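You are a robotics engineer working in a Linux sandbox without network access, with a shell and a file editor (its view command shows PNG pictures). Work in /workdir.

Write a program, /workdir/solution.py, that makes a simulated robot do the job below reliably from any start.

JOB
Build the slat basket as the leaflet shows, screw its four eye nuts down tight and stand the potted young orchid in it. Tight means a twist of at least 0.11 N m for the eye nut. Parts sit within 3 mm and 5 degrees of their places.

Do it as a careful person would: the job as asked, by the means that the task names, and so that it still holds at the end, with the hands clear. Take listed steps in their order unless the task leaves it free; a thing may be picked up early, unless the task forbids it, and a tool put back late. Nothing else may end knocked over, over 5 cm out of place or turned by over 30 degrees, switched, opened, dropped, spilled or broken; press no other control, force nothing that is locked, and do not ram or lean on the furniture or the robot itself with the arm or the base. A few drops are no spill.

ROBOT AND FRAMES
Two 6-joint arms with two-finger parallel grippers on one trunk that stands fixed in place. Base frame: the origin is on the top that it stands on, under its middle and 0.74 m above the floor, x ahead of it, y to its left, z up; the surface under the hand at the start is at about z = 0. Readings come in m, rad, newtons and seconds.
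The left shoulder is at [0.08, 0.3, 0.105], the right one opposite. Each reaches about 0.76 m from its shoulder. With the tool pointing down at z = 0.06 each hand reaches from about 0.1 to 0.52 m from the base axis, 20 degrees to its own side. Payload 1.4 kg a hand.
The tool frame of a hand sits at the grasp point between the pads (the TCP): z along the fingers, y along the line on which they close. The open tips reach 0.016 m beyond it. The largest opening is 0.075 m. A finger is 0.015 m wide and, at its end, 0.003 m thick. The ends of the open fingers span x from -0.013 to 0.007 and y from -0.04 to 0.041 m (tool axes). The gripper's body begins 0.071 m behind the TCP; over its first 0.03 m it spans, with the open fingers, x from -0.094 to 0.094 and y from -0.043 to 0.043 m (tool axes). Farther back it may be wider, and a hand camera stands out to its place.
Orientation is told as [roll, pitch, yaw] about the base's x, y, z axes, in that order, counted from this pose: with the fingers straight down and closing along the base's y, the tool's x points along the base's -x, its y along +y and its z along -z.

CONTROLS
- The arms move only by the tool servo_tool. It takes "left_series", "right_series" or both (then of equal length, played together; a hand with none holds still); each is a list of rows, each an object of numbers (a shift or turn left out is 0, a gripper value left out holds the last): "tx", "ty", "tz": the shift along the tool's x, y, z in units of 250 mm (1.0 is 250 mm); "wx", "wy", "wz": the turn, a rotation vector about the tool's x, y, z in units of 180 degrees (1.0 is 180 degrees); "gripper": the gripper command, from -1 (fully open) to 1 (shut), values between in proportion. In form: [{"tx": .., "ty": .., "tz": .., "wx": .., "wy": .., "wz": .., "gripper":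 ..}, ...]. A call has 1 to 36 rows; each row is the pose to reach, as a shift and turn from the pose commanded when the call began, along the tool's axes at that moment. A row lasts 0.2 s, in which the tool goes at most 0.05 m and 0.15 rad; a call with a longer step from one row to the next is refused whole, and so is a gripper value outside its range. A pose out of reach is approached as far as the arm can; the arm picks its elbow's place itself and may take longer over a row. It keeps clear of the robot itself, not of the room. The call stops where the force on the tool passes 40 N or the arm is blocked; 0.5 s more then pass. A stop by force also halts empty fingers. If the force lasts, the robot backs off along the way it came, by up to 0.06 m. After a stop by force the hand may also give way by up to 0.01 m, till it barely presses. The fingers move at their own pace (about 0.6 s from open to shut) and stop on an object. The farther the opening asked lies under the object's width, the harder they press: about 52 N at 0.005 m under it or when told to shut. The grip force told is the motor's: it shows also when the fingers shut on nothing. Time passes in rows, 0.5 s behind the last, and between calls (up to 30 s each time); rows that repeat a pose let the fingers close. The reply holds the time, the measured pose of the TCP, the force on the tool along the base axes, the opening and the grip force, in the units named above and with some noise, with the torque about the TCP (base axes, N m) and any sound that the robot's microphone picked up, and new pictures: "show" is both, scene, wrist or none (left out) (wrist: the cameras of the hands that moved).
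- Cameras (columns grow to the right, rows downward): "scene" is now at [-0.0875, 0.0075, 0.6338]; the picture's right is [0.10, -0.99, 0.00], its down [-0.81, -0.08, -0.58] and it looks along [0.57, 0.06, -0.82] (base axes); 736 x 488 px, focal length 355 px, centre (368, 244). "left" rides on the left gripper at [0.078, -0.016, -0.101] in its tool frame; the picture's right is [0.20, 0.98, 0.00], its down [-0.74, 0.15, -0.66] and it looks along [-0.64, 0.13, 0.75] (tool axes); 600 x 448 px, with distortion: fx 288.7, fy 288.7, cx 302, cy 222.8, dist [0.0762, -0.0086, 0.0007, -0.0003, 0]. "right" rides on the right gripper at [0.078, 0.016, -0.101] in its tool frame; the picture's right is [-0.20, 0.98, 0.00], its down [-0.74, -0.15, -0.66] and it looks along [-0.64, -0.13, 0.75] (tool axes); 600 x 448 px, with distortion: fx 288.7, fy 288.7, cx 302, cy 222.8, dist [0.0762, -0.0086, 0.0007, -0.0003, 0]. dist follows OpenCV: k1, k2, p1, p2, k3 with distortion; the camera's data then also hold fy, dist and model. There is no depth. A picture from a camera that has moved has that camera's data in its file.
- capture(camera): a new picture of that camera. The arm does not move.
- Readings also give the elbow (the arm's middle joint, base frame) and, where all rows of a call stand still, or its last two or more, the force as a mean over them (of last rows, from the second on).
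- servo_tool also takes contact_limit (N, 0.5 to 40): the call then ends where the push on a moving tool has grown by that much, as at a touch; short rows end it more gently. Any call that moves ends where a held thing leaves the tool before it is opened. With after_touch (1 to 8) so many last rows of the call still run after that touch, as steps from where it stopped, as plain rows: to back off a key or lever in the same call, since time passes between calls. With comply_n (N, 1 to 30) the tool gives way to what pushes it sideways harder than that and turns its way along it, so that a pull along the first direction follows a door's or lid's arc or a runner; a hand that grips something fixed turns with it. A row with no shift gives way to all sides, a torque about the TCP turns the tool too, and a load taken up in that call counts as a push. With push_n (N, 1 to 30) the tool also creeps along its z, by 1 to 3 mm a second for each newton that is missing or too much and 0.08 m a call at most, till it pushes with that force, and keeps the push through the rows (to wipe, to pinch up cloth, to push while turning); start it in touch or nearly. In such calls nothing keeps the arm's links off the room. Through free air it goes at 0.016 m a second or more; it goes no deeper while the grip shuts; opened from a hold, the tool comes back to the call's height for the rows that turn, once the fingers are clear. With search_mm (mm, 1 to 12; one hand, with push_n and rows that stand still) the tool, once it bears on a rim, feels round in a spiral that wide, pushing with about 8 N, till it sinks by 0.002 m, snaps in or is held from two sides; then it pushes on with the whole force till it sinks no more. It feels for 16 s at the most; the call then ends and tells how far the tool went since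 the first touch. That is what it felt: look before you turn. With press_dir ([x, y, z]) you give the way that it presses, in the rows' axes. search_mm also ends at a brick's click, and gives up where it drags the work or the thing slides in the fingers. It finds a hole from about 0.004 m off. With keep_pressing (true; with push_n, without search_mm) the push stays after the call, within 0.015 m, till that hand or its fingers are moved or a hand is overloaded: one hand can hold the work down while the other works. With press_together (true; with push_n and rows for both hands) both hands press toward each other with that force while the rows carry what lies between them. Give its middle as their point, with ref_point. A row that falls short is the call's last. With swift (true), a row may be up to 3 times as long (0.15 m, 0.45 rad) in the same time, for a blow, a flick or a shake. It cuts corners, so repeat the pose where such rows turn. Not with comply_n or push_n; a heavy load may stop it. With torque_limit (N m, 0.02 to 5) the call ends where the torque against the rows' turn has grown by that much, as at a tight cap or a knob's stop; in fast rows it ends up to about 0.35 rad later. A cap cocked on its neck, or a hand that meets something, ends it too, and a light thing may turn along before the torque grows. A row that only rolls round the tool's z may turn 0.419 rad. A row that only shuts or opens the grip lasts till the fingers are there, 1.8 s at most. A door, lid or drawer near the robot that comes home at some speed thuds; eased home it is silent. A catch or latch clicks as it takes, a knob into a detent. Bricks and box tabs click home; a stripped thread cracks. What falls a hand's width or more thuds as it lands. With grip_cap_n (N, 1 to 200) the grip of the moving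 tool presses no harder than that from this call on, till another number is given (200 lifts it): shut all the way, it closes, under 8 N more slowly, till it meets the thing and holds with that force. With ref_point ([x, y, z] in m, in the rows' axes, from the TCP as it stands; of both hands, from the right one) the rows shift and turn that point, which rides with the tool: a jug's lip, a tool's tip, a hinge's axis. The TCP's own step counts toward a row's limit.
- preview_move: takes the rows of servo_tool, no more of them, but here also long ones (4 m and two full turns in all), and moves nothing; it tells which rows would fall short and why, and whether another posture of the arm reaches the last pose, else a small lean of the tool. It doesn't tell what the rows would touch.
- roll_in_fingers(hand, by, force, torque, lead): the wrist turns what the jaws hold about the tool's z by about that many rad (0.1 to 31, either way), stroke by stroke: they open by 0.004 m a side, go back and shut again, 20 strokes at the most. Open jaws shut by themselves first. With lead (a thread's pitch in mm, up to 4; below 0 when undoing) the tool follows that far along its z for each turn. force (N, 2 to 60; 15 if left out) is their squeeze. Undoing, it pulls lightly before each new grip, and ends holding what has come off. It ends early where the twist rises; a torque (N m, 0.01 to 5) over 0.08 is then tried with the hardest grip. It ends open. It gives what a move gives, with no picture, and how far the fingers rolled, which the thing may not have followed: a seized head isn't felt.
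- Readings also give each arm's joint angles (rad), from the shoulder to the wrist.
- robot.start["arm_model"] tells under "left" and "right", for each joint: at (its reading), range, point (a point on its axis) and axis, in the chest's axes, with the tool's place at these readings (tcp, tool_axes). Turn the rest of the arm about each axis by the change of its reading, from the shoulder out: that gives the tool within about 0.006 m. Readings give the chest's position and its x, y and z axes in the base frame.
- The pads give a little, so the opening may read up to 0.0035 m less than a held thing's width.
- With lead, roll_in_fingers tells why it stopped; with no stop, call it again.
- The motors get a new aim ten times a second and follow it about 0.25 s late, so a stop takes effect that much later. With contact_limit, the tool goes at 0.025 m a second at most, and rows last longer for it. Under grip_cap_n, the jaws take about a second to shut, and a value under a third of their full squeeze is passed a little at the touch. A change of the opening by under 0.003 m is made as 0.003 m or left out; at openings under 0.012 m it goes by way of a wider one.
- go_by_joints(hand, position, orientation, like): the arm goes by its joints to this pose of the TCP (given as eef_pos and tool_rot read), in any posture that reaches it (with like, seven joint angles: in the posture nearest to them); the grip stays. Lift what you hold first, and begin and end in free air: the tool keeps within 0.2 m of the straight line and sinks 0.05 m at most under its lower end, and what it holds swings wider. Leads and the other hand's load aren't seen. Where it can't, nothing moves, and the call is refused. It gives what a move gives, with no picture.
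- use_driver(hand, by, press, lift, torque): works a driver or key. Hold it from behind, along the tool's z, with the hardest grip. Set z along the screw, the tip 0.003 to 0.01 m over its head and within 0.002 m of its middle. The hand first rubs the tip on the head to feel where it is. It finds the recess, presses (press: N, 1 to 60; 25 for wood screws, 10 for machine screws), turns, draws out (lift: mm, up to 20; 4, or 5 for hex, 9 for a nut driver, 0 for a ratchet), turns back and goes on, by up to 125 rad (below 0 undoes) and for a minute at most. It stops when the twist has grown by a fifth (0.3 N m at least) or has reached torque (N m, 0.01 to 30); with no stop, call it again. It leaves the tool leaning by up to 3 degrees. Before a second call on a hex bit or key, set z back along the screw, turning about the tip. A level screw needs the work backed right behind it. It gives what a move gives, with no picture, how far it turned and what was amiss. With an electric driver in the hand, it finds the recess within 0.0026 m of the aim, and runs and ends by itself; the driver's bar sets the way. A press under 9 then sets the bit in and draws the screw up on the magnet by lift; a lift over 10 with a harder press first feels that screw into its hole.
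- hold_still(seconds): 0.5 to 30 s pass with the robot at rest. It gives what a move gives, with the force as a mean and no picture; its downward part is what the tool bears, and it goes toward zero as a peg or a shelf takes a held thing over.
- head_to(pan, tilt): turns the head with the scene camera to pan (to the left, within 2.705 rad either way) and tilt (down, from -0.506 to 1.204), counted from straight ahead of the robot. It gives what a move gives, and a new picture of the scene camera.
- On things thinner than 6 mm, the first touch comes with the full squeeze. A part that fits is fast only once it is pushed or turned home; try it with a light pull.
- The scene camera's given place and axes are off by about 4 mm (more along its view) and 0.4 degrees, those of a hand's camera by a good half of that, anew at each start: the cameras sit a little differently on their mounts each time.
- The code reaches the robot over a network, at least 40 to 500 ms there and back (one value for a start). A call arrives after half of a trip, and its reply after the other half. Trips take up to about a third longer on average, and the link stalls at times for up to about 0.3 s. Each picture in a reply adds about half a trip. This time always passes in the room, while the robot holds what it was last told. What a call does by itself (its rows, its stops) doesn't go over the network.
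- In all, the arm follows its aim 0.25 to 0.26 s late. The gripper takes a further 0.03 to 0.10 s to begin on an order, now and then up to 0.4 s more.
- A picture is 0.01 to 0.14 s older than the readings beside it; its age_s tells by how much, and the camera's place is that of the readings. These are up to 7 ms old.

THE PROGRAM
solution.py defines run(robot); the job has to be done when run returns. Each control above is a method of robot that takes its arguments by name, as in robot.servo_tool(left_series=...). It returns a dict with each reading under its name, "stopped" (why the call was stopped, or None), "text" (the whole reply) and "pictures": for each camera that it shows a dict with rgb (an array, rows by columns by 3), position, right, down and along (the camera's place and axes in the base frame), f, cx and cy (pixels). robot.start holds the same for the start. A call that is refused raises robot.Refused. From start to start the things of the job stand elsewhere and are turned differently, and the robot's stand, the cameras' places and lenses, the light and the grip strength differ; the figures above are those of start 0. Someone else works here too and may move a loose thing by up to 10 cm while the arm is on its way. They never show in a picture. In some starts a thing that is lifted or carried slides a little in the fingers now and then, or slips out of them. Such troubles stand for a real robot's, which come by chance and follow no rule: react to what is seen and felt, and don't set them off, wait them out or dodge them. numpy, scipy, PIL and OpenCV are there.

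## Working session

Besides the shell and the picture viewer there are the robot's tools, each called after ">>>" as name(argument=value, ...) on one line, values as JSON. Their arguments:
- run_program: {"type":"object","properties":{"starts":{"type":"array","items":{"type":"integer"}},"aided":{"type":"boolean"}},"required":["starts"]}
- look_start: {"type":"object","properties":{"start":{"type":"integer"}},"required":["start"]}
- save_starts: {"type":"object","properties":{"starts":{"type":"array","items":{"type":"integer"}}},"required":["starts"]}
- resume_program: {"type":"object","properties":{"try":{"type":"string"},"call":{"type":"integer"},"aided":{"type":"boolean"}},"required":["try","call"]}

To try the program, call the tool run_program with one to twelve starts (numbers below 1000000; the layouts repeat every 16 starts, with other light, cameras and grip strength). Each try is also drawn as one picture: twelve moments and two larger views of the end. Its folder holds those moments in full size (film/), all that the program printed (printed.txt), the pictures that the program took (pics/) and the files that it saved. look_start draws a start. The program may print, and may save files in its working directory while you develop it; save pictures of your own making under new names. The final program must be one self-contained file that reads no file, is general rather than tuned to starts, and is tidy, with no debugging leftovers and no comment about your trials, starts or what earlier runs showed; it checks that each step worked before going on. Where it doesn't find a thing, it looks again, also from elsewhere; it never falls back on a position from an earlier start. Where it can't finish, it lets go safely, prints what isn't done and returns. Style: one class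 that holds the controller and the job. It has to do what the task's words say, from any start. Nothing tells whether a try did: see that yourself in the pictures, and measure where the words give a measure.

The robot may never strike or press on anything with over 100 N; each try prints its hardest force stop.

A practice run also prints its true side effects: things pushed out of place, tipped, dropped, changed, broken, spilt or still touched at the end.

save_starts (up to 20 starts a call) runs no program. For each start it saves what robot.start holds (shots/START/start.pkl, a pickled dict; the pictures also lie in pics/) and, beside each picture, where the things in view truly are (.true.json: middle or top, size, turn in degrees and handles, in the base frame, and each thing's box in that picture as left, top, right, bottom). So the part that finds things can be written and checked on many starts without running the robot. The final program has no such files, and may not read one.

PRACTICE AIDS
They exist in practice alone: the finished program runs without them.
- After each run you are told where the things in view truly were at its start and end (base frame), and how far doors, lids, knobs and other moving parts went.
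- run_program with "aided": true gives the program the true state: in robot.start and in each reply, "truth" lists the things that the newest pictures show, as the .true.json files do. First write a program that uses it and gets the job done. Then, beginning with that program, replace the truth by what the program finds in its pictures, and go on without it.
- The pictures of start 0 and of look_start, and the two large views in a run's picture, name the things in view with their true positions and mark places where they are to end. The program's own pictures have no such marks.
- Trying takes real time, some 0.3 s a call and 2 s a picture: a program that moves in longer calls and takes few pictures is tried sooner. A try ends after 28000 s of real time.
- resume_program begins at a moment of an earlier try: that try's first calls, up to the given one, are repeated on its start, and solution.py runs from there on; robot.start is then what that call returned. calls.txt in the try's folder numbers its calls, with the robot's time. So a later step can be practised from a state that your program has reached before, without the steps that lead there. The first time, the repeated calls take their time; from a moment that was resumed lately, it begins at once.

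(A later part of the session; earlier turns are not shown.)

>>> run_program(starts=[100,101,102,103,104,105,106,107,108,109,110,111])

```text
start 100: the program ran to its end; ended at 1314 s after 567 calls; force stops 0; side effects: none; picture: runs/048_start100/film.png
truly, at the start (base frame, m): slat basket floor middle [0.385, 0.14, 0.049], turned -80.0 degrees; dark slat middle [0.334, 0.369, 0.008], turned -86.0 degrees; dark slat middle [0.375, 0.247, 0.008], turned 175.0 degrees; pale slat middle [0.209, 0.03, 0.008], turned 128.0 degrees; pale slat middle [0.111, -0.115, 0.008], turned 139.0 degrees; dark slat middle [0.456, 0.383, 0.008], turned -86.0 degrees; dark slat middle [0.503, 0.334, 0.008], turned 100.0 degrees; pale slat middle [0.443, -0.227, 0.008], turned 113.0 degrees; pale slat middle [0.449, 0.006, 0.008], turned -24.0 degrees; potted young orchid middle [0.328, -0.227, 0.06], turned -163.0 degrees; eye nut middle [0.225, 0.135, 0.006], turned -138.0 degrees; eye nut middle [0.147, 0.135, 0.006], turned -66.0 degrees; eye nut middle [0.192, 0.217, 0.006], turned -152.0 degrees; blue mister middle [0.401, 0.562, 0.042], turned -90.0 degrees; slat basket leaflet middle [0.644, 0.15, 0.133], turned -90.0 degrees; blue mister middle [0.453, 0.562, 0.042], turned -90.0 degrees
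truly, at the end (base frame, m): slat basket floor middle [0.223, -0.094, 0.049], turned -108.0 degrees; dark slat middle [0.206, -0.143, 0.037], turned 162.0 degrees; dark slat middle [0.238, -0.045, 0.037], turned 162.0 degrees; pale slat middle [0.173, -0.078, 0.052], turned 72.0 degrees; pale slat middle [0.272, -0.111, 0.052], turned 72.0 degrees; dark slat middle [0.239, -0.045, 0.067], turned 162.0 degrees; dark slat middle [0.206, -0.143, 0.067], turned 162.0 degrees; pale slat middle [0.173, -0.078, 0.082], turned -108.0 degrees; pale slat middle [0.272, -0.111, 0.082], turned -108.0 degrees; potted young orchid middle [0.223, -0.096, 0.09], turned -136.0 degrees; eye nut middle [0.256, -0.16, 0.108], turned 94.0 degrees; eye nut middle [0.19, -0.028, 0.108], turned -178.0 degrees; eye nut middle [0.289, -0.061, 0.108], turned -57.0 degrees; eye nut middle [0.157, -0.127, 0.108], turned 107.0 degrees
The basket is built and the orchid stands in it.

start 101: the program ran to its end; ended at 1423 s after 613 calls; force stops 1, the hardest at 40 N; side effects: none; picture: runs/048_start101/film.png
truly, at the start (base frame, m): slat basket floor middle [0.166, 0.022, 0.049], turned -6.0 degrees; dark slat middle [0.197, 0.422, 0.008], turned 140.0 degrees; dark slat middle [0.424, 0.38, 0.008], turned -104.0 degrees; pale slat middle [0.188, -0.112, 0.008], turned -176.0 degrees; pale slat middle [0.492, 0.106, 0.008], turned 102.0 degrees; dark slat middle [0.341, 0.084, 0.008], turned 94.0 degrees; dark slat middle [0.481, 0.282, 0.008], turned -85.0 degrees; pale slat middle [0.258, 0.208, 0.008], turned 157.0 degrees; pale slat middle [0.595, -0.044, 0.008], turned -180.0 degrees; potted young orchid middle [0.551, -0.201, 0.06], turned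 7.0 degrees; eye nut middle [0.283, 0.106, 0.006], turned 163.0 degrees; eye nut middle [0.318, 0.332, 0.006], turned 142.0 degrees; eye nut middle [0.267, -0.203, 0.006], turned -75.0 degrees; eye nut middle [0.43, -0.176, 0.006], turned 76.0 degrees; slat basket leaflet middle [0.641, 0.218, 0.133], turned -91.0 degrees; blue mister middle [0.401, 0.562, 0.042], turned -90.0 degrees
truly, at the end (base frame, m): slat basket floor middle [0.235, -0.004, 0.049], turned -103.0 degrees; dark slat middle [0.224, -0.055, 0.067], turned 168.0 degrees; dark slat middle [0.247, 0.047, 0.037], turned 167.0 degrees; pale slat middle [0.185, 0.008, 0.082], turned 77.0 degrees; pale slat middle [0.286, -0.016, 0.052], turned 77.0 degrees; dark slat middle [0.247, 0.046, 0.067], turned 168.0 degrees; dark slat middle [0.224, -0.055, 0.037], turned -12.0 degrees; pale slat middle [0.185, 0.008, 0.052], turned 77.0 degrees; pale slat middle [0.287, -0.016, 0.082], turned -103.0 degrees; potted young orchid middle [0.234, -0.005, 0.09], turned 52.0 degrees; eye nut middle [0.196, 0.058, 0.108], turned -1.0 degrees; eye nut middle [0.298, 0.035, 0.108], turned 7.0 degrees; eye nut middle [0.173, -0.043, 0.108], turned 115.0 degrees; eye nut middle [0.274, -0.067, 0.108], turned 109.0 degrees
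Setback: a part is not to be found.
Setback: the nut is not in the fingers.
The basket is built and the orchid stands in it.

start 102: the program ran to its end; ended at 1693 s after 587 calls; force stops 0; side effects: none; picture: runs/048_start102/film.png
truly, at the start (base frame, m): slat basket floor middle [0.365, -0.15, 0.049], turned -90.0 degrees; dark slat middle [0.253, -0.192, 0.008], turned -101.0 degrees; dark slat middle [0.193, -0.086, 0.008], turned 81.0 degrees; pale slat middle [0.365, -0.338, 0.008], turned -98.0 degrees; pale slat middle [0.469, -0.237, 0.008], turned -85.0 degrees; dark slat middle [0.458, 0.069, 0.008], turned -70.0 degrees; dark slat middle [0.248, 0.106, 0.008], turned -105.0 degrees; pale slat middle [0.365, -0.494, 0.008], turned -13.0 degrees; pale slat middle [0.144, -0.358, 0.008], turned -94.0 degrees; potted young orchid middle [0.288, -0.358, 0.06], turned -7.0 degrees; eye nut middle [0.367, 0.034, 0.006], turned -87.0 degrees; eye nut middle [0.125, 0.046, 0.006], turned 19.0 degrees; eye nut middle [0.214, -0.305, 0.006], turned -88.0 degrees; eye nut middle [0.291, -0.045, 0.006], turned 145.0 degrees; blue mister middle [0.401, 0.262, 0.042], turned -90.0 degrees; blue mister middle [0.453, 0.318, 0.042], turned -90.0 degrees
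truly, at the end (base frame, m): slat basket floor middle [0.264, 0.083, 0.049], turned -62.0 degrees; dark slat middle [0.24, 0.129, 0.067], turned -151.0 degrees; dark slat middle [0.289, 0.038, 0.037], turned 29.0 degrees; pale slat middle [0.219, 0.058, 0.082], turned 119.0 degrees; pale slat middle [0.31, 0.107, 0.052], turned -61.0 degrees; dark slat middle [0.288, 0.037, 0.067], turned -151.0 degrees; dark slat middle [0.239, 0.128, 0.037], turned -151.0 degrees; pale slat middle [0.219, 0.059, 0.052], turned 119.0 degrees; pale slat middle [0.309, 0.108, 0.082], turned -62.0 degrees; potted young orchid middle [0.288, -0.358, 0.06], turned -7.0 degrees; eye nut middle [0.281, 0.362, 0.006], turned -47.0 degrees; eye nut middle [0.194, 0.104, 0.108], turned -172.0 degrees; eye nut middle [0.285, 0.153, 0.108], turned -149.0 degrees; eye nut middle [0.243, 0.012, 0.108], turned -66.0 degrees
Setback: the pale slat is not where it was seen.
Setback: the nut is not in the fingers.
Setback: the nut is not in the fingers.
Setback: there is no way to grip the nut.
Setback: there is no way to grip the nut.
Setback: there is no way to grip the nut.
Setback: the nut is not where it was seen.
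Setback: there is no way to grip the nut.
Setback: there is no way to grip the nut.
Setback: the nut is not where it was seen.
Setback: there is no way to grip the nut.
Setback: the nut is not where it was seen.
Setback: there is no way to grip the nut.
Not done: 1 x orchid to put in, 1 x nut to put in.

start 103: the program ran to its end; ended at 1419 s after 646 calls; force stops 1, the hardest at 41 N; side effects: none; picture: runs/048_start103/film.png
truly, at the start (base frame, m): slat basket floor middle [0.384, 0.014, 0.049], turned 91.0 degrees; dark slat middle [0.16, 0.147, 0.008], turned 131.0 degrees; dark slat middle [0.371, 0.22, 0.008], turned 108.0 degrees; pale slat middle [0.289, -0.379, 0.008], turned 153.0 degrees; pale slat middle [0.296, -0.264, 0.008], turned 31.0 degrees; dark slat middle [0.441, 0.182, 0.008], turned -95.0 degrees; dark slat middle [0.586, 0.301, 0.008], turned 10.0 degrees; pale slat middle [0.408, -0.174, 0.008], turned -91.0 degrees; pale slat middle [0.511, -0.256, 0.008], turned 161.0 degrees; potted young orchid middle [0.16, -0.088, 0.06], turned 144.0 degrees; eye nut middle [0.525, 0.366, 0.006], turned -167.0 degrees; eye nut middle [0.273, -0.071, 0.006], turned 52.0 degrees; eye nut middle [0.355, -0.138, 0.006], turned 133.0 degrees; eye nut middle [0.486, -0.137, 0.006], turned 71.0 degrees; blue mister middle [0.401, 0.462, 0.042], turned -90.0 degrees; blue mister middle [0.453, 0.462, 0.042], turned -90.0 degrees
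truly, at the end (base frame, m): slat basket floor middle [0.26, 0.092, 0.049], turned 114.0 degrees; dark slat middle [0.282, 0.045, 0.067], turned 24.0 degrees; dark slat middle [0.239, 0.14, 0.037], turned -156.0 degrees; pale slat middle [0.214, 0.071, 0.082], turned -66.0 degrees; pale slat middle [0.308, 0.114, 0.052], turned 114.0 degrees; dark slat middle [0.282, 0.045, 0.037], turned -156.0 degrees; dark slat middle [0.239, 0.14, 0.067], turned 24.0 degrees; pale slat middle [0.308, 0.114, 0.082], turned 113.0 degrees; pale slat middle [0.214, 0.072, 0.052], turned -66.0 degrees; potted young orchid middle [0.26, 0.093, 0.09], turned 168.0 degrees; eye nut middle [0.234, 0.024, 0.108], turned -165.0 degrees; eye nut middle [0.287, 0.161, 0.108], turned -164.0 degrees; eye nut middle [0.192, 0.119, 0.108], turned 166.0 degrees; eye nut middle [0.329, 0.066, 0.108], turned -150.0 degrees
Setback: the floor is not in the fingers.
Setback: the dark slat is not in the fingers.
Setback: the nut is not in the fingers.
Setback: the nut is not in the fingers.
Setback: the nut is not in the fingers.
The basket is built and the orchid stands in it.

start 104: the program ran to its end; ended at 925 s after 359 calls; force stops 0; side effects: none; picture: runs/048_start104/film.png
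truly, at the start (base frame, m): slat basket floor middle [0.361, 0.132, 0.049], turned -91.0 degrees; dark slat middle [0.166, 0.069, 0.008], turned -163.0 degrees; dark slat middle [0.337, 0.383, 0.008], turned -105.0 degrees; pale slat middle [0.466, -0.025, 0.008], turned -111.0 degrees; pale slat middle [0.216, -0.309, 0.008], turned -84.0 degrees; dark slat middle [0.168, 0.301, 0.008], turned -59.0 degrees; dark slat middle [0.437, 0.4, 0.008], turned 38.0 degrees; pale slat middle [0.588, -0.246, 0.008], turned 160.0 degrees; pale slat middle [0.145, -0.203, 0.008], turned 86.0 degrees; potted young orchid middle [0.38, -0.124, 0.06], turned -48.0 degrees; eye nut middle [0.187, 0.158, 0.006], turned 153.0 degrees; eye nut middle [0.485, 0.275, 0.006], turned 96.0 degrees; eye nut middle [0.387, -0.012, 0.006], turned 128.0 degrees; eye nut middle [0.152, -0.089, 0.006], turned 27.0 degrees; blue mister middle [0.401, 0.512, 0.042], turned -90.0 degrees; blue mister middle [0.453, 0.512, 0.042], turned -90.0 degrees
truly, at the end (base frame, m): slat basket floor middle [0.215, -0.06, 0.049], turned -119.0 degrees; dark slat middle [0.189, -0.105, 0.038], turned 150.0 degrees; dark slat middle [0.277, 0.2, 0.008], turned 177.0 degrees; pale slat middle [0.466, -0.025, 0.008], turned -111.0 degrees; pale slat middle [0.259, -0.086, 0.053], turned 61.0 degrees; dark slat middle [0.239, -0.015, 0.068], turned -29.0 degrees; dark slat middle [0.24, -0.015, 0.038], turned -29.0 degrees; pale slat middle [0.588, -0.246, 0.008], turned 160.0 degrees; pale slat middle [0.169, -0.035, 0.053], turned 60.0 degrees; potted young orchid middle [0.38, -0.124, 0.06], turned -48.0 degrees; eye nut middle [0.187, 0.158, 0.006], turned 153.0 degrees; eye nut middle [0.485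, 0.275, 0.006], turned 96.0 degrees; eye nut middle [0.387, -0.012, 0.006], turned 128.0 degrees; eye nut middle [0.416, -0.335, 0.006], turned -49.0 degrees
Setback: the floor is not in the fingers.
Setback: the dark slat is not in the fingers.
Setback: the slat sticks on the rods.
Not done: 1 x orchid to put in, 1 x dark slat to put in, 2 x pale slat to put in, 4 x nut to put in.

start 105: the program ran to its end; ended at 1396 s after 571 calls; force stops 0; side effects: none; picture: runs/048_start105/film.png
truly, at the start (base frame, m): slat basket floor middle [0.318, 0.162, 0.049], turned -86.0 degrees; dark slat middle [0.222, 0.396, 0.008], turned -9.0 degrees; dark slat middle [0.222, 0.302, 0.008], turned 159.0 degrees; pale slat middle [0.315, -0.005, 0.008], turned -56.0 degrees; pale slat middle [0.163, 0.153, 0.008], turned 17.0 degrees; dark slat middle [0.463, 0.366, 0.008], turned 82.0 degrees; dark slat middle [0.236, 0.49, 0.008], turned 13.0 degrees; pale slat middle [0.372, 0.312, 0.008], turned -123.0 degrees; pale slat middle [0.14, -0.033, 0.008], turned 156.0 degrees; potted young orchid middle [0.366, -0.266, 0.06], turned -27.0 degrees; eye nut middle [0.455, 0.134, 0.006], turned 154.0 degrees; eye nut middle [0.177, 0.229, 0.006], turned -105.0 degrees; eye nut middle [0.431, -0.125, 0.006], turned -80.0 degrees; eye nut middle [0.172, 0.04, 0.006], turned -5.0 degrees; slat basket leaflet middle [0.597, 0.113, 0.133], turned -91.0 degrees; red dripper middle [0.299, 0.562, 0.027], turned -90.0 degrees
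truly, at the end (base frame, m): slat basket floor middle [0.197, -0.086, 0.049], turned -117.0 degrees; dark slat middle [0.221, -0.04, 0.037], turned -28.0 degrees; dark slat middle [0.173, -0.133, 0.067], turned -27.0 degrees; pale slat middle [0.151, -0.062, 0.052], turned -118.0 degrees; pale slat middle [0.243, -0.11, 0.082], turned 63.0 degrees; dark slat middle [0.173, -0.132, 0.037], turned 152.0 degrees; dark slat middle [0.221, -0.041, 0.067], turned -27.0 degrees; pale slat middle [0.243, -0.11, 0.052], turned 62.0 degrees; pale slat middle [0.151, -0.063, 0.082], turned 63.0 degrees; potted young orchid middle [0.196, -0.088, 0.09], turned 20.0 degrees; eye nut middle [0.267, -0.064, 0.108], turned 117.0 degrees; eye nut middle [0.127, -0.108, 0.108], turned -77.0 degrees; eye nut middle [0.174, -0.016, 0.108], turned -19.0 degrees; eye nut middle [0.219, -0.156, 0.108], turned -80.0 degrees
Setback: the nut is not in the fingers.
The basket is built and the orchid stands in it.

start 106: the program ran to its end; ended at 1280 s after 549 calls; force stops 1, the hardest at 42 N; side effects: none; picture: runs/048_start106/film.png
truly, at the start (base frame, m): slat basket floor middle [0.275, -0.061, 0.049], turned 8.0 degrees; dark slat middle [0.384, 0.208, 0.008], turned -98.0 degrees; dark slat middle [0.189, 0.128, 0.008], turned 92.0 degrees; pale slat middle [0.326, -0.306, 0.008], turned -176.0 degrees; pale slat middle [0.209, -0.318, 0.008], turned 94.0 degrees; dark slat middle [0.47, 0.087, 0.008], turned -103.0 degrees; dark slat middle [0.43, -0.059, 0.008], turned 145.0 degrees; pale slat middle [0.435, -0.352, 0.008], turned 87.0 degrees; pale slat middle [0.467, -0.204, 0.008], turned -120.0 degrees; potted young orchid middle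 [0.379, -0.505, 0.06], turned -162.0 degrees; eye nut middle [0.138, 0.03, 0.006], turned -162.0 degrees; eye nut middle [0.132, 0.177, 0.006], turned -75.0 degrees; eye nut middle [0.289, -0.198, 0.006], turned 94.0 degrees; eye nut middle [0.56, -0.298, 0.006], turned 109.0 degrees; blue mister middle [0.401, 0.362, 0.042], turned -90.0 degrees; blue mister middle [0.453, 0.362, 0.042], turned -90.0 degrees
truly, at the end (base frame, m): slat basket floor middle [0.198, -0.086, 0.049], turned 57.0 degrees; dark slat middle [0.227, -0.042, 0.067], turned 147.0 degrees; dark slat middle [0.171, -0.129, 0.037], turned -33.0 degrees; pale slat middle [0.155, -0.057, 0.052], turned -123.0 degrees; pale slat middle [0.155, -0.058, 0.082], turned -123.0 degrees; dark slat middle [0.17, -0.129, 0.067], turned -33.0 degrees; dark slat middle [0.227, -0.042, 0.037], turned 147.0 degrees; pale slat middle [0.242, -0.114, 0.052], turned -123.0 degrees; pale slat middle [0.242, -0.114, 0.082], turned -123.0 degrees; potted young orchid middle [0.199, -0.086, 0.09], turned -75.0 degrees; eye nut middle [0.214, -0.158, 0.108], turned -89.0 degrees; eye nut middle [0.27, -0.071, 0.108], turned 62.0 degrees; eye nut middle [0.183, -0.014, 0.108], turned -58.0 degrees; eye nut middle [0.126, -0.101, 0.108], turned 138.0 degrees
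The basket is built and the orchid stands in it.

start 107: the program ran to its end; ended at 1280 s after 516 calls; force stops 0; side effects: none; picture: runs/048_start107/film.png
truly, at the start (base frame, m): slat basket floor middle [0.351, 0.044, 0.049], turned -92.0 degrees; dark slat middle [0.39, 0.325, 0.008], turned -61.0 degrees; dark slat middle [0.15, 0.296, 0.008], turned 109.0 degrees; pale slat middle [0.153, 0.038, 0.008], turned -22.0 degrees; pale slat middle [0.22, -0.208, 0.008], turned 91.0 degrees; dark slat middle [0.264, 0.32, 0.008], turned 93.0 degrees; dark slat middle [0.289, 0.212, 0.008], turned 171.0 degrees; pale slat middle [0.36, -0.155, 0.008], turned -118.0 degrees; pale slat middle [0.469, -0.269, 0.008], turned 83.0 degrees; potted young orchid middle [0.463, -0.113, 0.06], turned -154.0 degrees; eye nut middle [0.341, 0.156, 0.006], turned 119.0 degrees; eye nut middle [0.169, 0.125, 0.006], turned -35.0 degrees; eye nut middle [0.267, -0.148, 0.006], turned -99.0 degrees; eye nut middle [0.475, 0.107, 0.006], turned -160.0 degrees; blue mister middle [0.401, 0.462, 0.042], turned -90.0 degrees; blue mister middle [0.453, 0.462, 0.042], turned -90.0 degrees
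truly, at the end (base frame, m): slat basket floor middle [0.248, 0.002, 0.049], turned -112.0 degrees; dark slat middle [0.267, 0.051, 0.037], turned -22.0 degrees; dark slat middle [0.228, -0.046, 0.067], turned -22.0 degrees; pale slat middle [0.2, 0.021, 0.052], turned -112.0 degrees; pale slat middle [0.2, 0.021, 0.082], turned 68.0 degrees; dark slat middle [0.228, -0.046, 0.037], turned -22.0 degrees; dark slat middle [0.267, 0.051, 0.067], turned 158.0 degrees; pale slat middle [0.296, -0.017, 0.082], turned -112.0 degrees; pale slat middle [0.296, -0.017, 0.052], turned 68.0 degrees; potted young orchid middle [0.248, 0.001, 0.09], turned -131.0 degrees; eye nut middle [0.277, -0.065, 0.108], turned -59.0 degrees; eye nut middle [0.18, -0.027, 0.108], turned -60.0 degrees; eye nut middle [0.315, 0.031, 0.108], turned 10.0 degrees; eye nut middle [0.218, 0.07, 0.108], turned 4.0 degrees
The basket is built and the orchid stands in it.

start 108: the program ran to its end; ended at 1421 s after 578 calls; force stops 0; side effects: none; picture: runs/048_start108/film.png
truly, at the start (base frame, m): slat basket floor middle [0.356, 0.05, 0.049], turned -91.0 degrees; dark slat middle [0.224, 0.192, 0.008], turned 55.0 degrees; dark slat middle [0.197, 0.38, 0.008], turned -63.0 degrees; pale slat middle [0.339, -0.157, 0.008], turned -93.0 degrees; pale slat middle [0.485, 0.061, 0.008], turned -62.0 degrees; dark slat middle [0.416, 0.225, 0.008], turned -93.0 degrees; dark slat middle [0.473, 0.35, 0.008], turned 98.0 degrees; pale slat middle [0.246, -0.134, 0.008], turned -22.0 degrees; pale slat middle [0.465, -0.186, 0.008], turned -36.0 degrees; potted young orchid middle [0.269, -0.327, 0.06], turned -32.0 degrees; eye nut middle [0.37, 0.243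, 0.006], turned -89.0 degrees; eye nut middle [0.248, 0.047, 0.006], turned -124.0 degrees; eye nut middle [0.272, -0.055, 0.006], turned 171.0 degrees; eye nut middle [0.477, -0.28, 0.006], turned 137.0 degrees; blue mister middle [0.401, 0.462, 0.042], turned -90.0 degrees; blue mister middle [0.453, 0.462, 0.042], turned -90.0 degrees
truly, at the end (base frame, m): slat basket floor middle [0.209, 0.054, 0.049], turned -67.0 degrees; dark slat middle [0.188, 0.103, 0.037], turned -157.0 degrees; dark slat middle [0.189, 0.102, 0.067], turned -157.0 degrees; pale slat middle [0.162, 0.034, 0.082], turned -67.0 degrees; pale slat middle [0.256, 0.075, 0.082], turned -67.0 degrees; dark slat middle [0.23, 0.007, 0.067], turned 23.0 degrees; dark slat middle [0.23, 0.007, 0.037], turned -157.0 degrees; pale slat middle [0.257, 0.075, 0.052], turned -67.0 degrees; pale slat middle [0.161, 0.034, 0.052], turned 113.0 degrees; potted young orchid middle [0.208, 0.054, 0.09], turned -8.0 degrees; eye nut middle [0.236, 0.123, 0.108], turned 17.0 degrees; eye nut middle [0.182, -0.014, 0.108], turned -45.0 degrees; eye nut middle [0.141, 0.081, 0.108], turned 178.0 degrees; eye nut middle [0.277, 0.027, 0.108], turned -164.0 degrees
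The basket is built and the orchid stands in it.

start 109: the program ran to its end; ended at 1502 s after 584 calls; force stops 1, the hardest at 45 N; side effects: none; picture: runs/048_start109/film.png
truly, at the start (base frame, m): slat basket floor middle [0.424, 0.04, 0.049], turned -148.0 degrees; dark slat middle [0.172, 0.07, 0.008], turned 167.0 degrees; dark slat middle [0.151, 0.208, 0.008], turned 118.0 degrees; pale slat middle [0.366, -0.09, 0.008], turned -7.0 degrees; pale slat middle [0.211, -0.061, 0.008], turned -39.0 degrees; dark slat middle [0.486, 0.233, 0.008], turned -114.0 degrees; dark slat middle [0.385, 0.233, 0.008], turned 94.0 degrees; pale slat middle [0.409, -0.233, 0.008], turned 68.0 degrees; pale slat middle [0.552, -0.259, 0.008], turned 170.0 degrees; potted young orchid middle [0.155, -0.215, 0.06], turned 84.0 degrees; eye nut middle [0.317, 0.303, 0.006], turned -37.0 degrees; eye nut middle [0.189, 0.347, 0.006], turned -15.0 degrees; eye nut middle [0.306, -0.21, 0.006], turned 109.0 degrees; eye nut middle [0.334, 0.182, 0.006], turned 158.0 degrees; blue mister middle [0.401, 0.462, 0.042], turned -90.0 degrees; blue mister middle [0.453, 0.462, 0.042], turned -90.0 degrees
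truly, at the end (base frame, m): slat basket floor middle [0.203, 0.092, 0.049], turned 101.0 degrees; dark slat middle [0.212, 0.041, 0.037], turned -169.0 degrees; dark slat middle [0.212, 0.041, 0.067], turned -169.0 degrees; pale slat middle [0.253, 0.101, 0.052], turned 101.0 degrees; pale slat middle [0.151, 0.082, 0.052], turned -79.0 degrees; dark slat middle [0.193, 0.142, 0.037], turned 11.0 degrees; dark slat middle [0.192, 0.142, 0.067], turned -169.0 degrees; pale slat middle [0.152, 0.082, 0.082], turned 101.0 degrees; pale slat middle [0.253, 0.101, 0.082], turned -79.0 degrees; potted young orchid middle [0.203, 0.091, 0.09], turned 136.0 degrees; eye nut middle [0.264, 0.051, 0.108], turned -162.0 degrees; eye nut middle [0.142, 0.132, 0.108], turned -16.0 degrees; eye nut middle [0.162, 0.03, 0.108], turned 137.0 degrees; eye nut middle [0.244, 0.153, 0.108], turned 20.0 degrees
The basket is built and the orchid stands in it.

start 110: the program ran to its end; ended at 1445 s after 580 calls; force stops 1, the hardest at 42 N; side effects: none; picture: runs/048_start110/film.png
truly, at the start (base frame, m): slat basket floor middle [0.325, -0.079, 0.049], turned -84.0 degrees; dark slat middle [0.389, 0.196, 0.008], turned 92.0 degrees; dark slat middle [0.163, 0.159, 0.008], turned 127.0 degrees; pale slat middle [0.332, -0.379, 0.008], turned 21.0 degrees; pale slat middle [0.35, -0.259, 0.008], turned -78.0 degrees; dark slat middle [0.351, 0.085, 0.008], turned 164.0 degrees; dark slat middle [0.456, 0.134, 0.008], turned 85.0 degrees; pale slat middle [0.505, -0.413, 0.008], turned -155.0 degrees; pale slat middle [0.489, -0.147, 0.008], turned -94.0 degrees; potted young orchid middle [0.171, -0.203, 0.06], turned 20.0 degrees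; eye nut middle [0.176, -0.075, 0.006], turned -140.0 degrees; eye nut middle [0.441, 0.265, 0.006], turned -133.0 degrees; eye nut middle [0.51, -0.327, 0.006], turned 47.0 degrees; eye nut middle [0.267, -0.207, 0.006], turned 41.0 degrees; blue mister middle [0.401, 0.362, 0.042], turned -90.0 degrees; blue mister middle [0.453, 0.362, 0.042], turned -90.0 degrees
truly, at the end (base frame, m): slat basket floor middle [0.206, 0.035, 0.049], turned -82.0 degrees; dark slat middle [0.2, 0.086, 0.067], turned -173.0 degrees; dark slat middle [0.213, -0.016, 0.037], turned 7.0 degrees; pale slat middle [0.155, 0.028, 0.052], turned 98.0 degrees; pale slat middle [0.258, 0.042, 0.052], turned 98.0 degrees; dark slat middle [0.2, 0.087, 0.037], turned -173.0 degrees; dark slat middle [0.213, -0.016, 0.067], turned -173.0 degrees; pale slat middle [0.155, 0.028, 0.082], turned -83.0 degrees; pale slat middle [0.257, 0.042, 0.082], turned -83.0 degrees; potted young orchid middle [0.207, 0.034, 0.09], turned -2.0 degrees; eye nut middle [0.161, -0.024, 0.108], turned -68.0 degrees; eye nut middle [0.264, -0.01, 0.108], turned -166.0 degrees; eye nut middle [0.148, 0.08, 0.108], turned -4.0 degrees; eye nut middle [0.251, 0.093, 0.108], turned -1.0 degrees
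The basket is built and the orchid stands in it.

start 111: the program ran to its end; ended at 1601 s after 656 calls; force stops 0; side effects: none; picture: runs/048_start111/film.png
truly, at the start (base frame, m): slat basket floor middle [0.37, 0.007, 0.049], turned -91.0 degrees; dark slat middle [0.158, 0.049, 0.008], turned 180.0 degrees; dark slat middle [0.252, 0.152, 0.008], turned 140.0 degrees; pale slat middle [0.355, -0.384, 0.008], turned 124.0 degrees; pale slat middle [0.488, -0.08, 0.008], turned 78.0 degrees; dark slat middle [0.525, 0.267, 0.008], turned 74.0 degrees; dark slat middle [0.398, 0.16, 0.008], turned -125.0 degrees; pale slat middle [0.434, -0.305, 0.008], turned -93.0 degrees; pale slat middle [0.506, -0.284, 0.008], turned -89.0 degrees; potted young orchid middle [0.262, -0.241, 0.06], turned 98.0 degrees; eye nut middle [0.096, 0.174, 0.006], turned -157.0 degrees; eye nut middle [0.143, -0.063, 0.006], turned 63.0 degrees; eye nut middle [0.211, -0.127, 0.006], turned -156.0 degrees; eye nut middle [0.36, -0.186, 0.006], turned 22.0 degrees; blue mister middle [0.401, 0.362, 0.042], turned -90.0 degrees; blue mister middle [0.453, 0.362, 0.042], turned -90.0 degrees
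truly, at the end (base frame, m): slat basket floor middle [0.258, -0.035, 0.049], turned -82.0 degrees; dark slat middle [0.265, -0.087, 0.037], turned 8.0 degrees; dark slat middle [0.265, -0.086, 0.067], turned 8.0 degrees; pale slat middle [0.309, -0.028, 0.052], turned -82.0 degrees; pale slat middle [0.206, -0.042, 0.082], turned 98.0 degrees; dark slat middle [0.25, 0.016, 0.067], turned 8.0 degrees; dark slat middle [0.251, 0.017, 0.037], turned -172.0 degrees; pale slat middle [0.207, -0.042, 0.052], turned -82.0 degrees; pale slat middle [0.309, -0.028, 0.082], turned -82.0 degrees; potted young orchid middle [0.257, -0.035, 0.09], turned 129.0 degrees; eye nut middle [0.199, 0.009, 0.108], turned -179.0 degrees; eye nut middle [0.213, -0.094, 0.108], turned -75.0 degrees; eye nut middle [0.302, 0.024, 0.108], turned 8.0 degrees; eye nut middle [0.316, -0.079, 0.108], turned 119.0 degrees
Setback: the nut is not in the fingers.
Setback: the floor is not in the fingers.
Setback: the nut is not in the fingers.
Setback: the nut is not in the fingers.
The basket is built and the orchid stands in it.
```

```bash
cd /workdir; wc -l runs/048_start104/calls.txt; sed -n 1,3p runs/048_start104/calls.txt | cut -c1-200; awk 'NR>150' runs/048_start104/calls.txt | cut -c1-110 | head -80
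```

```text
359 runs/048_start104/calls.txt
1 3.3 s servo_tool
2 6.7 s servo_tool
3 8.2 s head_to
151 441.3 s servo_tool
152 446.1 s servo_tool
153 449.7 s servo_tool
154 453.4 s servo_tool
155 456.4 s servo_tool
156 457.5 s servo_tool
157 459.3 s servo_tool
158 460.6 s servo_tool
159 465.6 s servo_tool
160 467.1 s servo_tool
161 472.1 s servo_tool
162 474.8 s servo_tool
163 477.8 s servo_tool
164 479.7 s servo_tool
165 483.7 s servo_tool
166 485.2 s head_to
167 489.4 s preview_move
168 493.1 s servo_tool
169 495.4 s servo_tool
170 497.1 s servo_tool
171 498.8 s servo_tool
172 500.4 s servo_tool
173 504.0 s servo_tool
174 507.3 s servo_tool
175 510.9 s servo_tool
176 515.0 s servo_tool
177 516.1 s servo_tool
178 517.9 s servo_tool
179 519.0 s servo_tool
180 522.9 s servo_tool
181 524.7 s servo_tool
182 525.4 s preview_move
183 529.5 s servo_tool
184 531.6 s servo_tool
185 533.2 s servo_tool
186 535.0 s servo_tool
187 536.6 s servo_tool
188 541.8 s servo_tool
189 543.5 s servo_tool
190 546.7 s servo_tool
191 548.4 s servo_tool
192 549.2 s preview_move
193 552.9 s servo_tool
194 554.6 s preview_move
195 556.1 s servo_tool
196 558.3 s servo_tool
197 559.9 s servo_tool
198 561.7 s servo_tool
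199 563.4 s servo_tool
200 570.9 s servo_tool
201 572.7 s servo_tool
202 575.4 s servo_tool
203 576.9 s servo_tool
204 578.7 s servo_tool
205 579.4 s preview_move
206 583.1 s servo_tool
207 585.3 s preview_move
208 586.8 s servo_tool
209 588.9 s servo_tool
210 590.6 s servo_tool
211 592.4 s servo_tool
212 593.9 s servo_tool
213 600.4 s servo_tool
214 602.0 s servo_tool
215 604.9 s servo_tool
216 606.6 s servo_tool
217 607.5 s preview_move
218 611.2 s servo_tool
219 613.0 s preview_move
220 614.7 s servo_tool
221 616.7 s servo_tool
222 618.3 s servo_tool
223 620.0 s servo_tool
224 621.6 s servo_tool
225 626.5 s servo_tool
226 628.1 s servo_tool
227 631.3 s servo_tool
228 633.1 s servo_tool
229 633.9 s preview_move
230 637.4 s servo_tool
```

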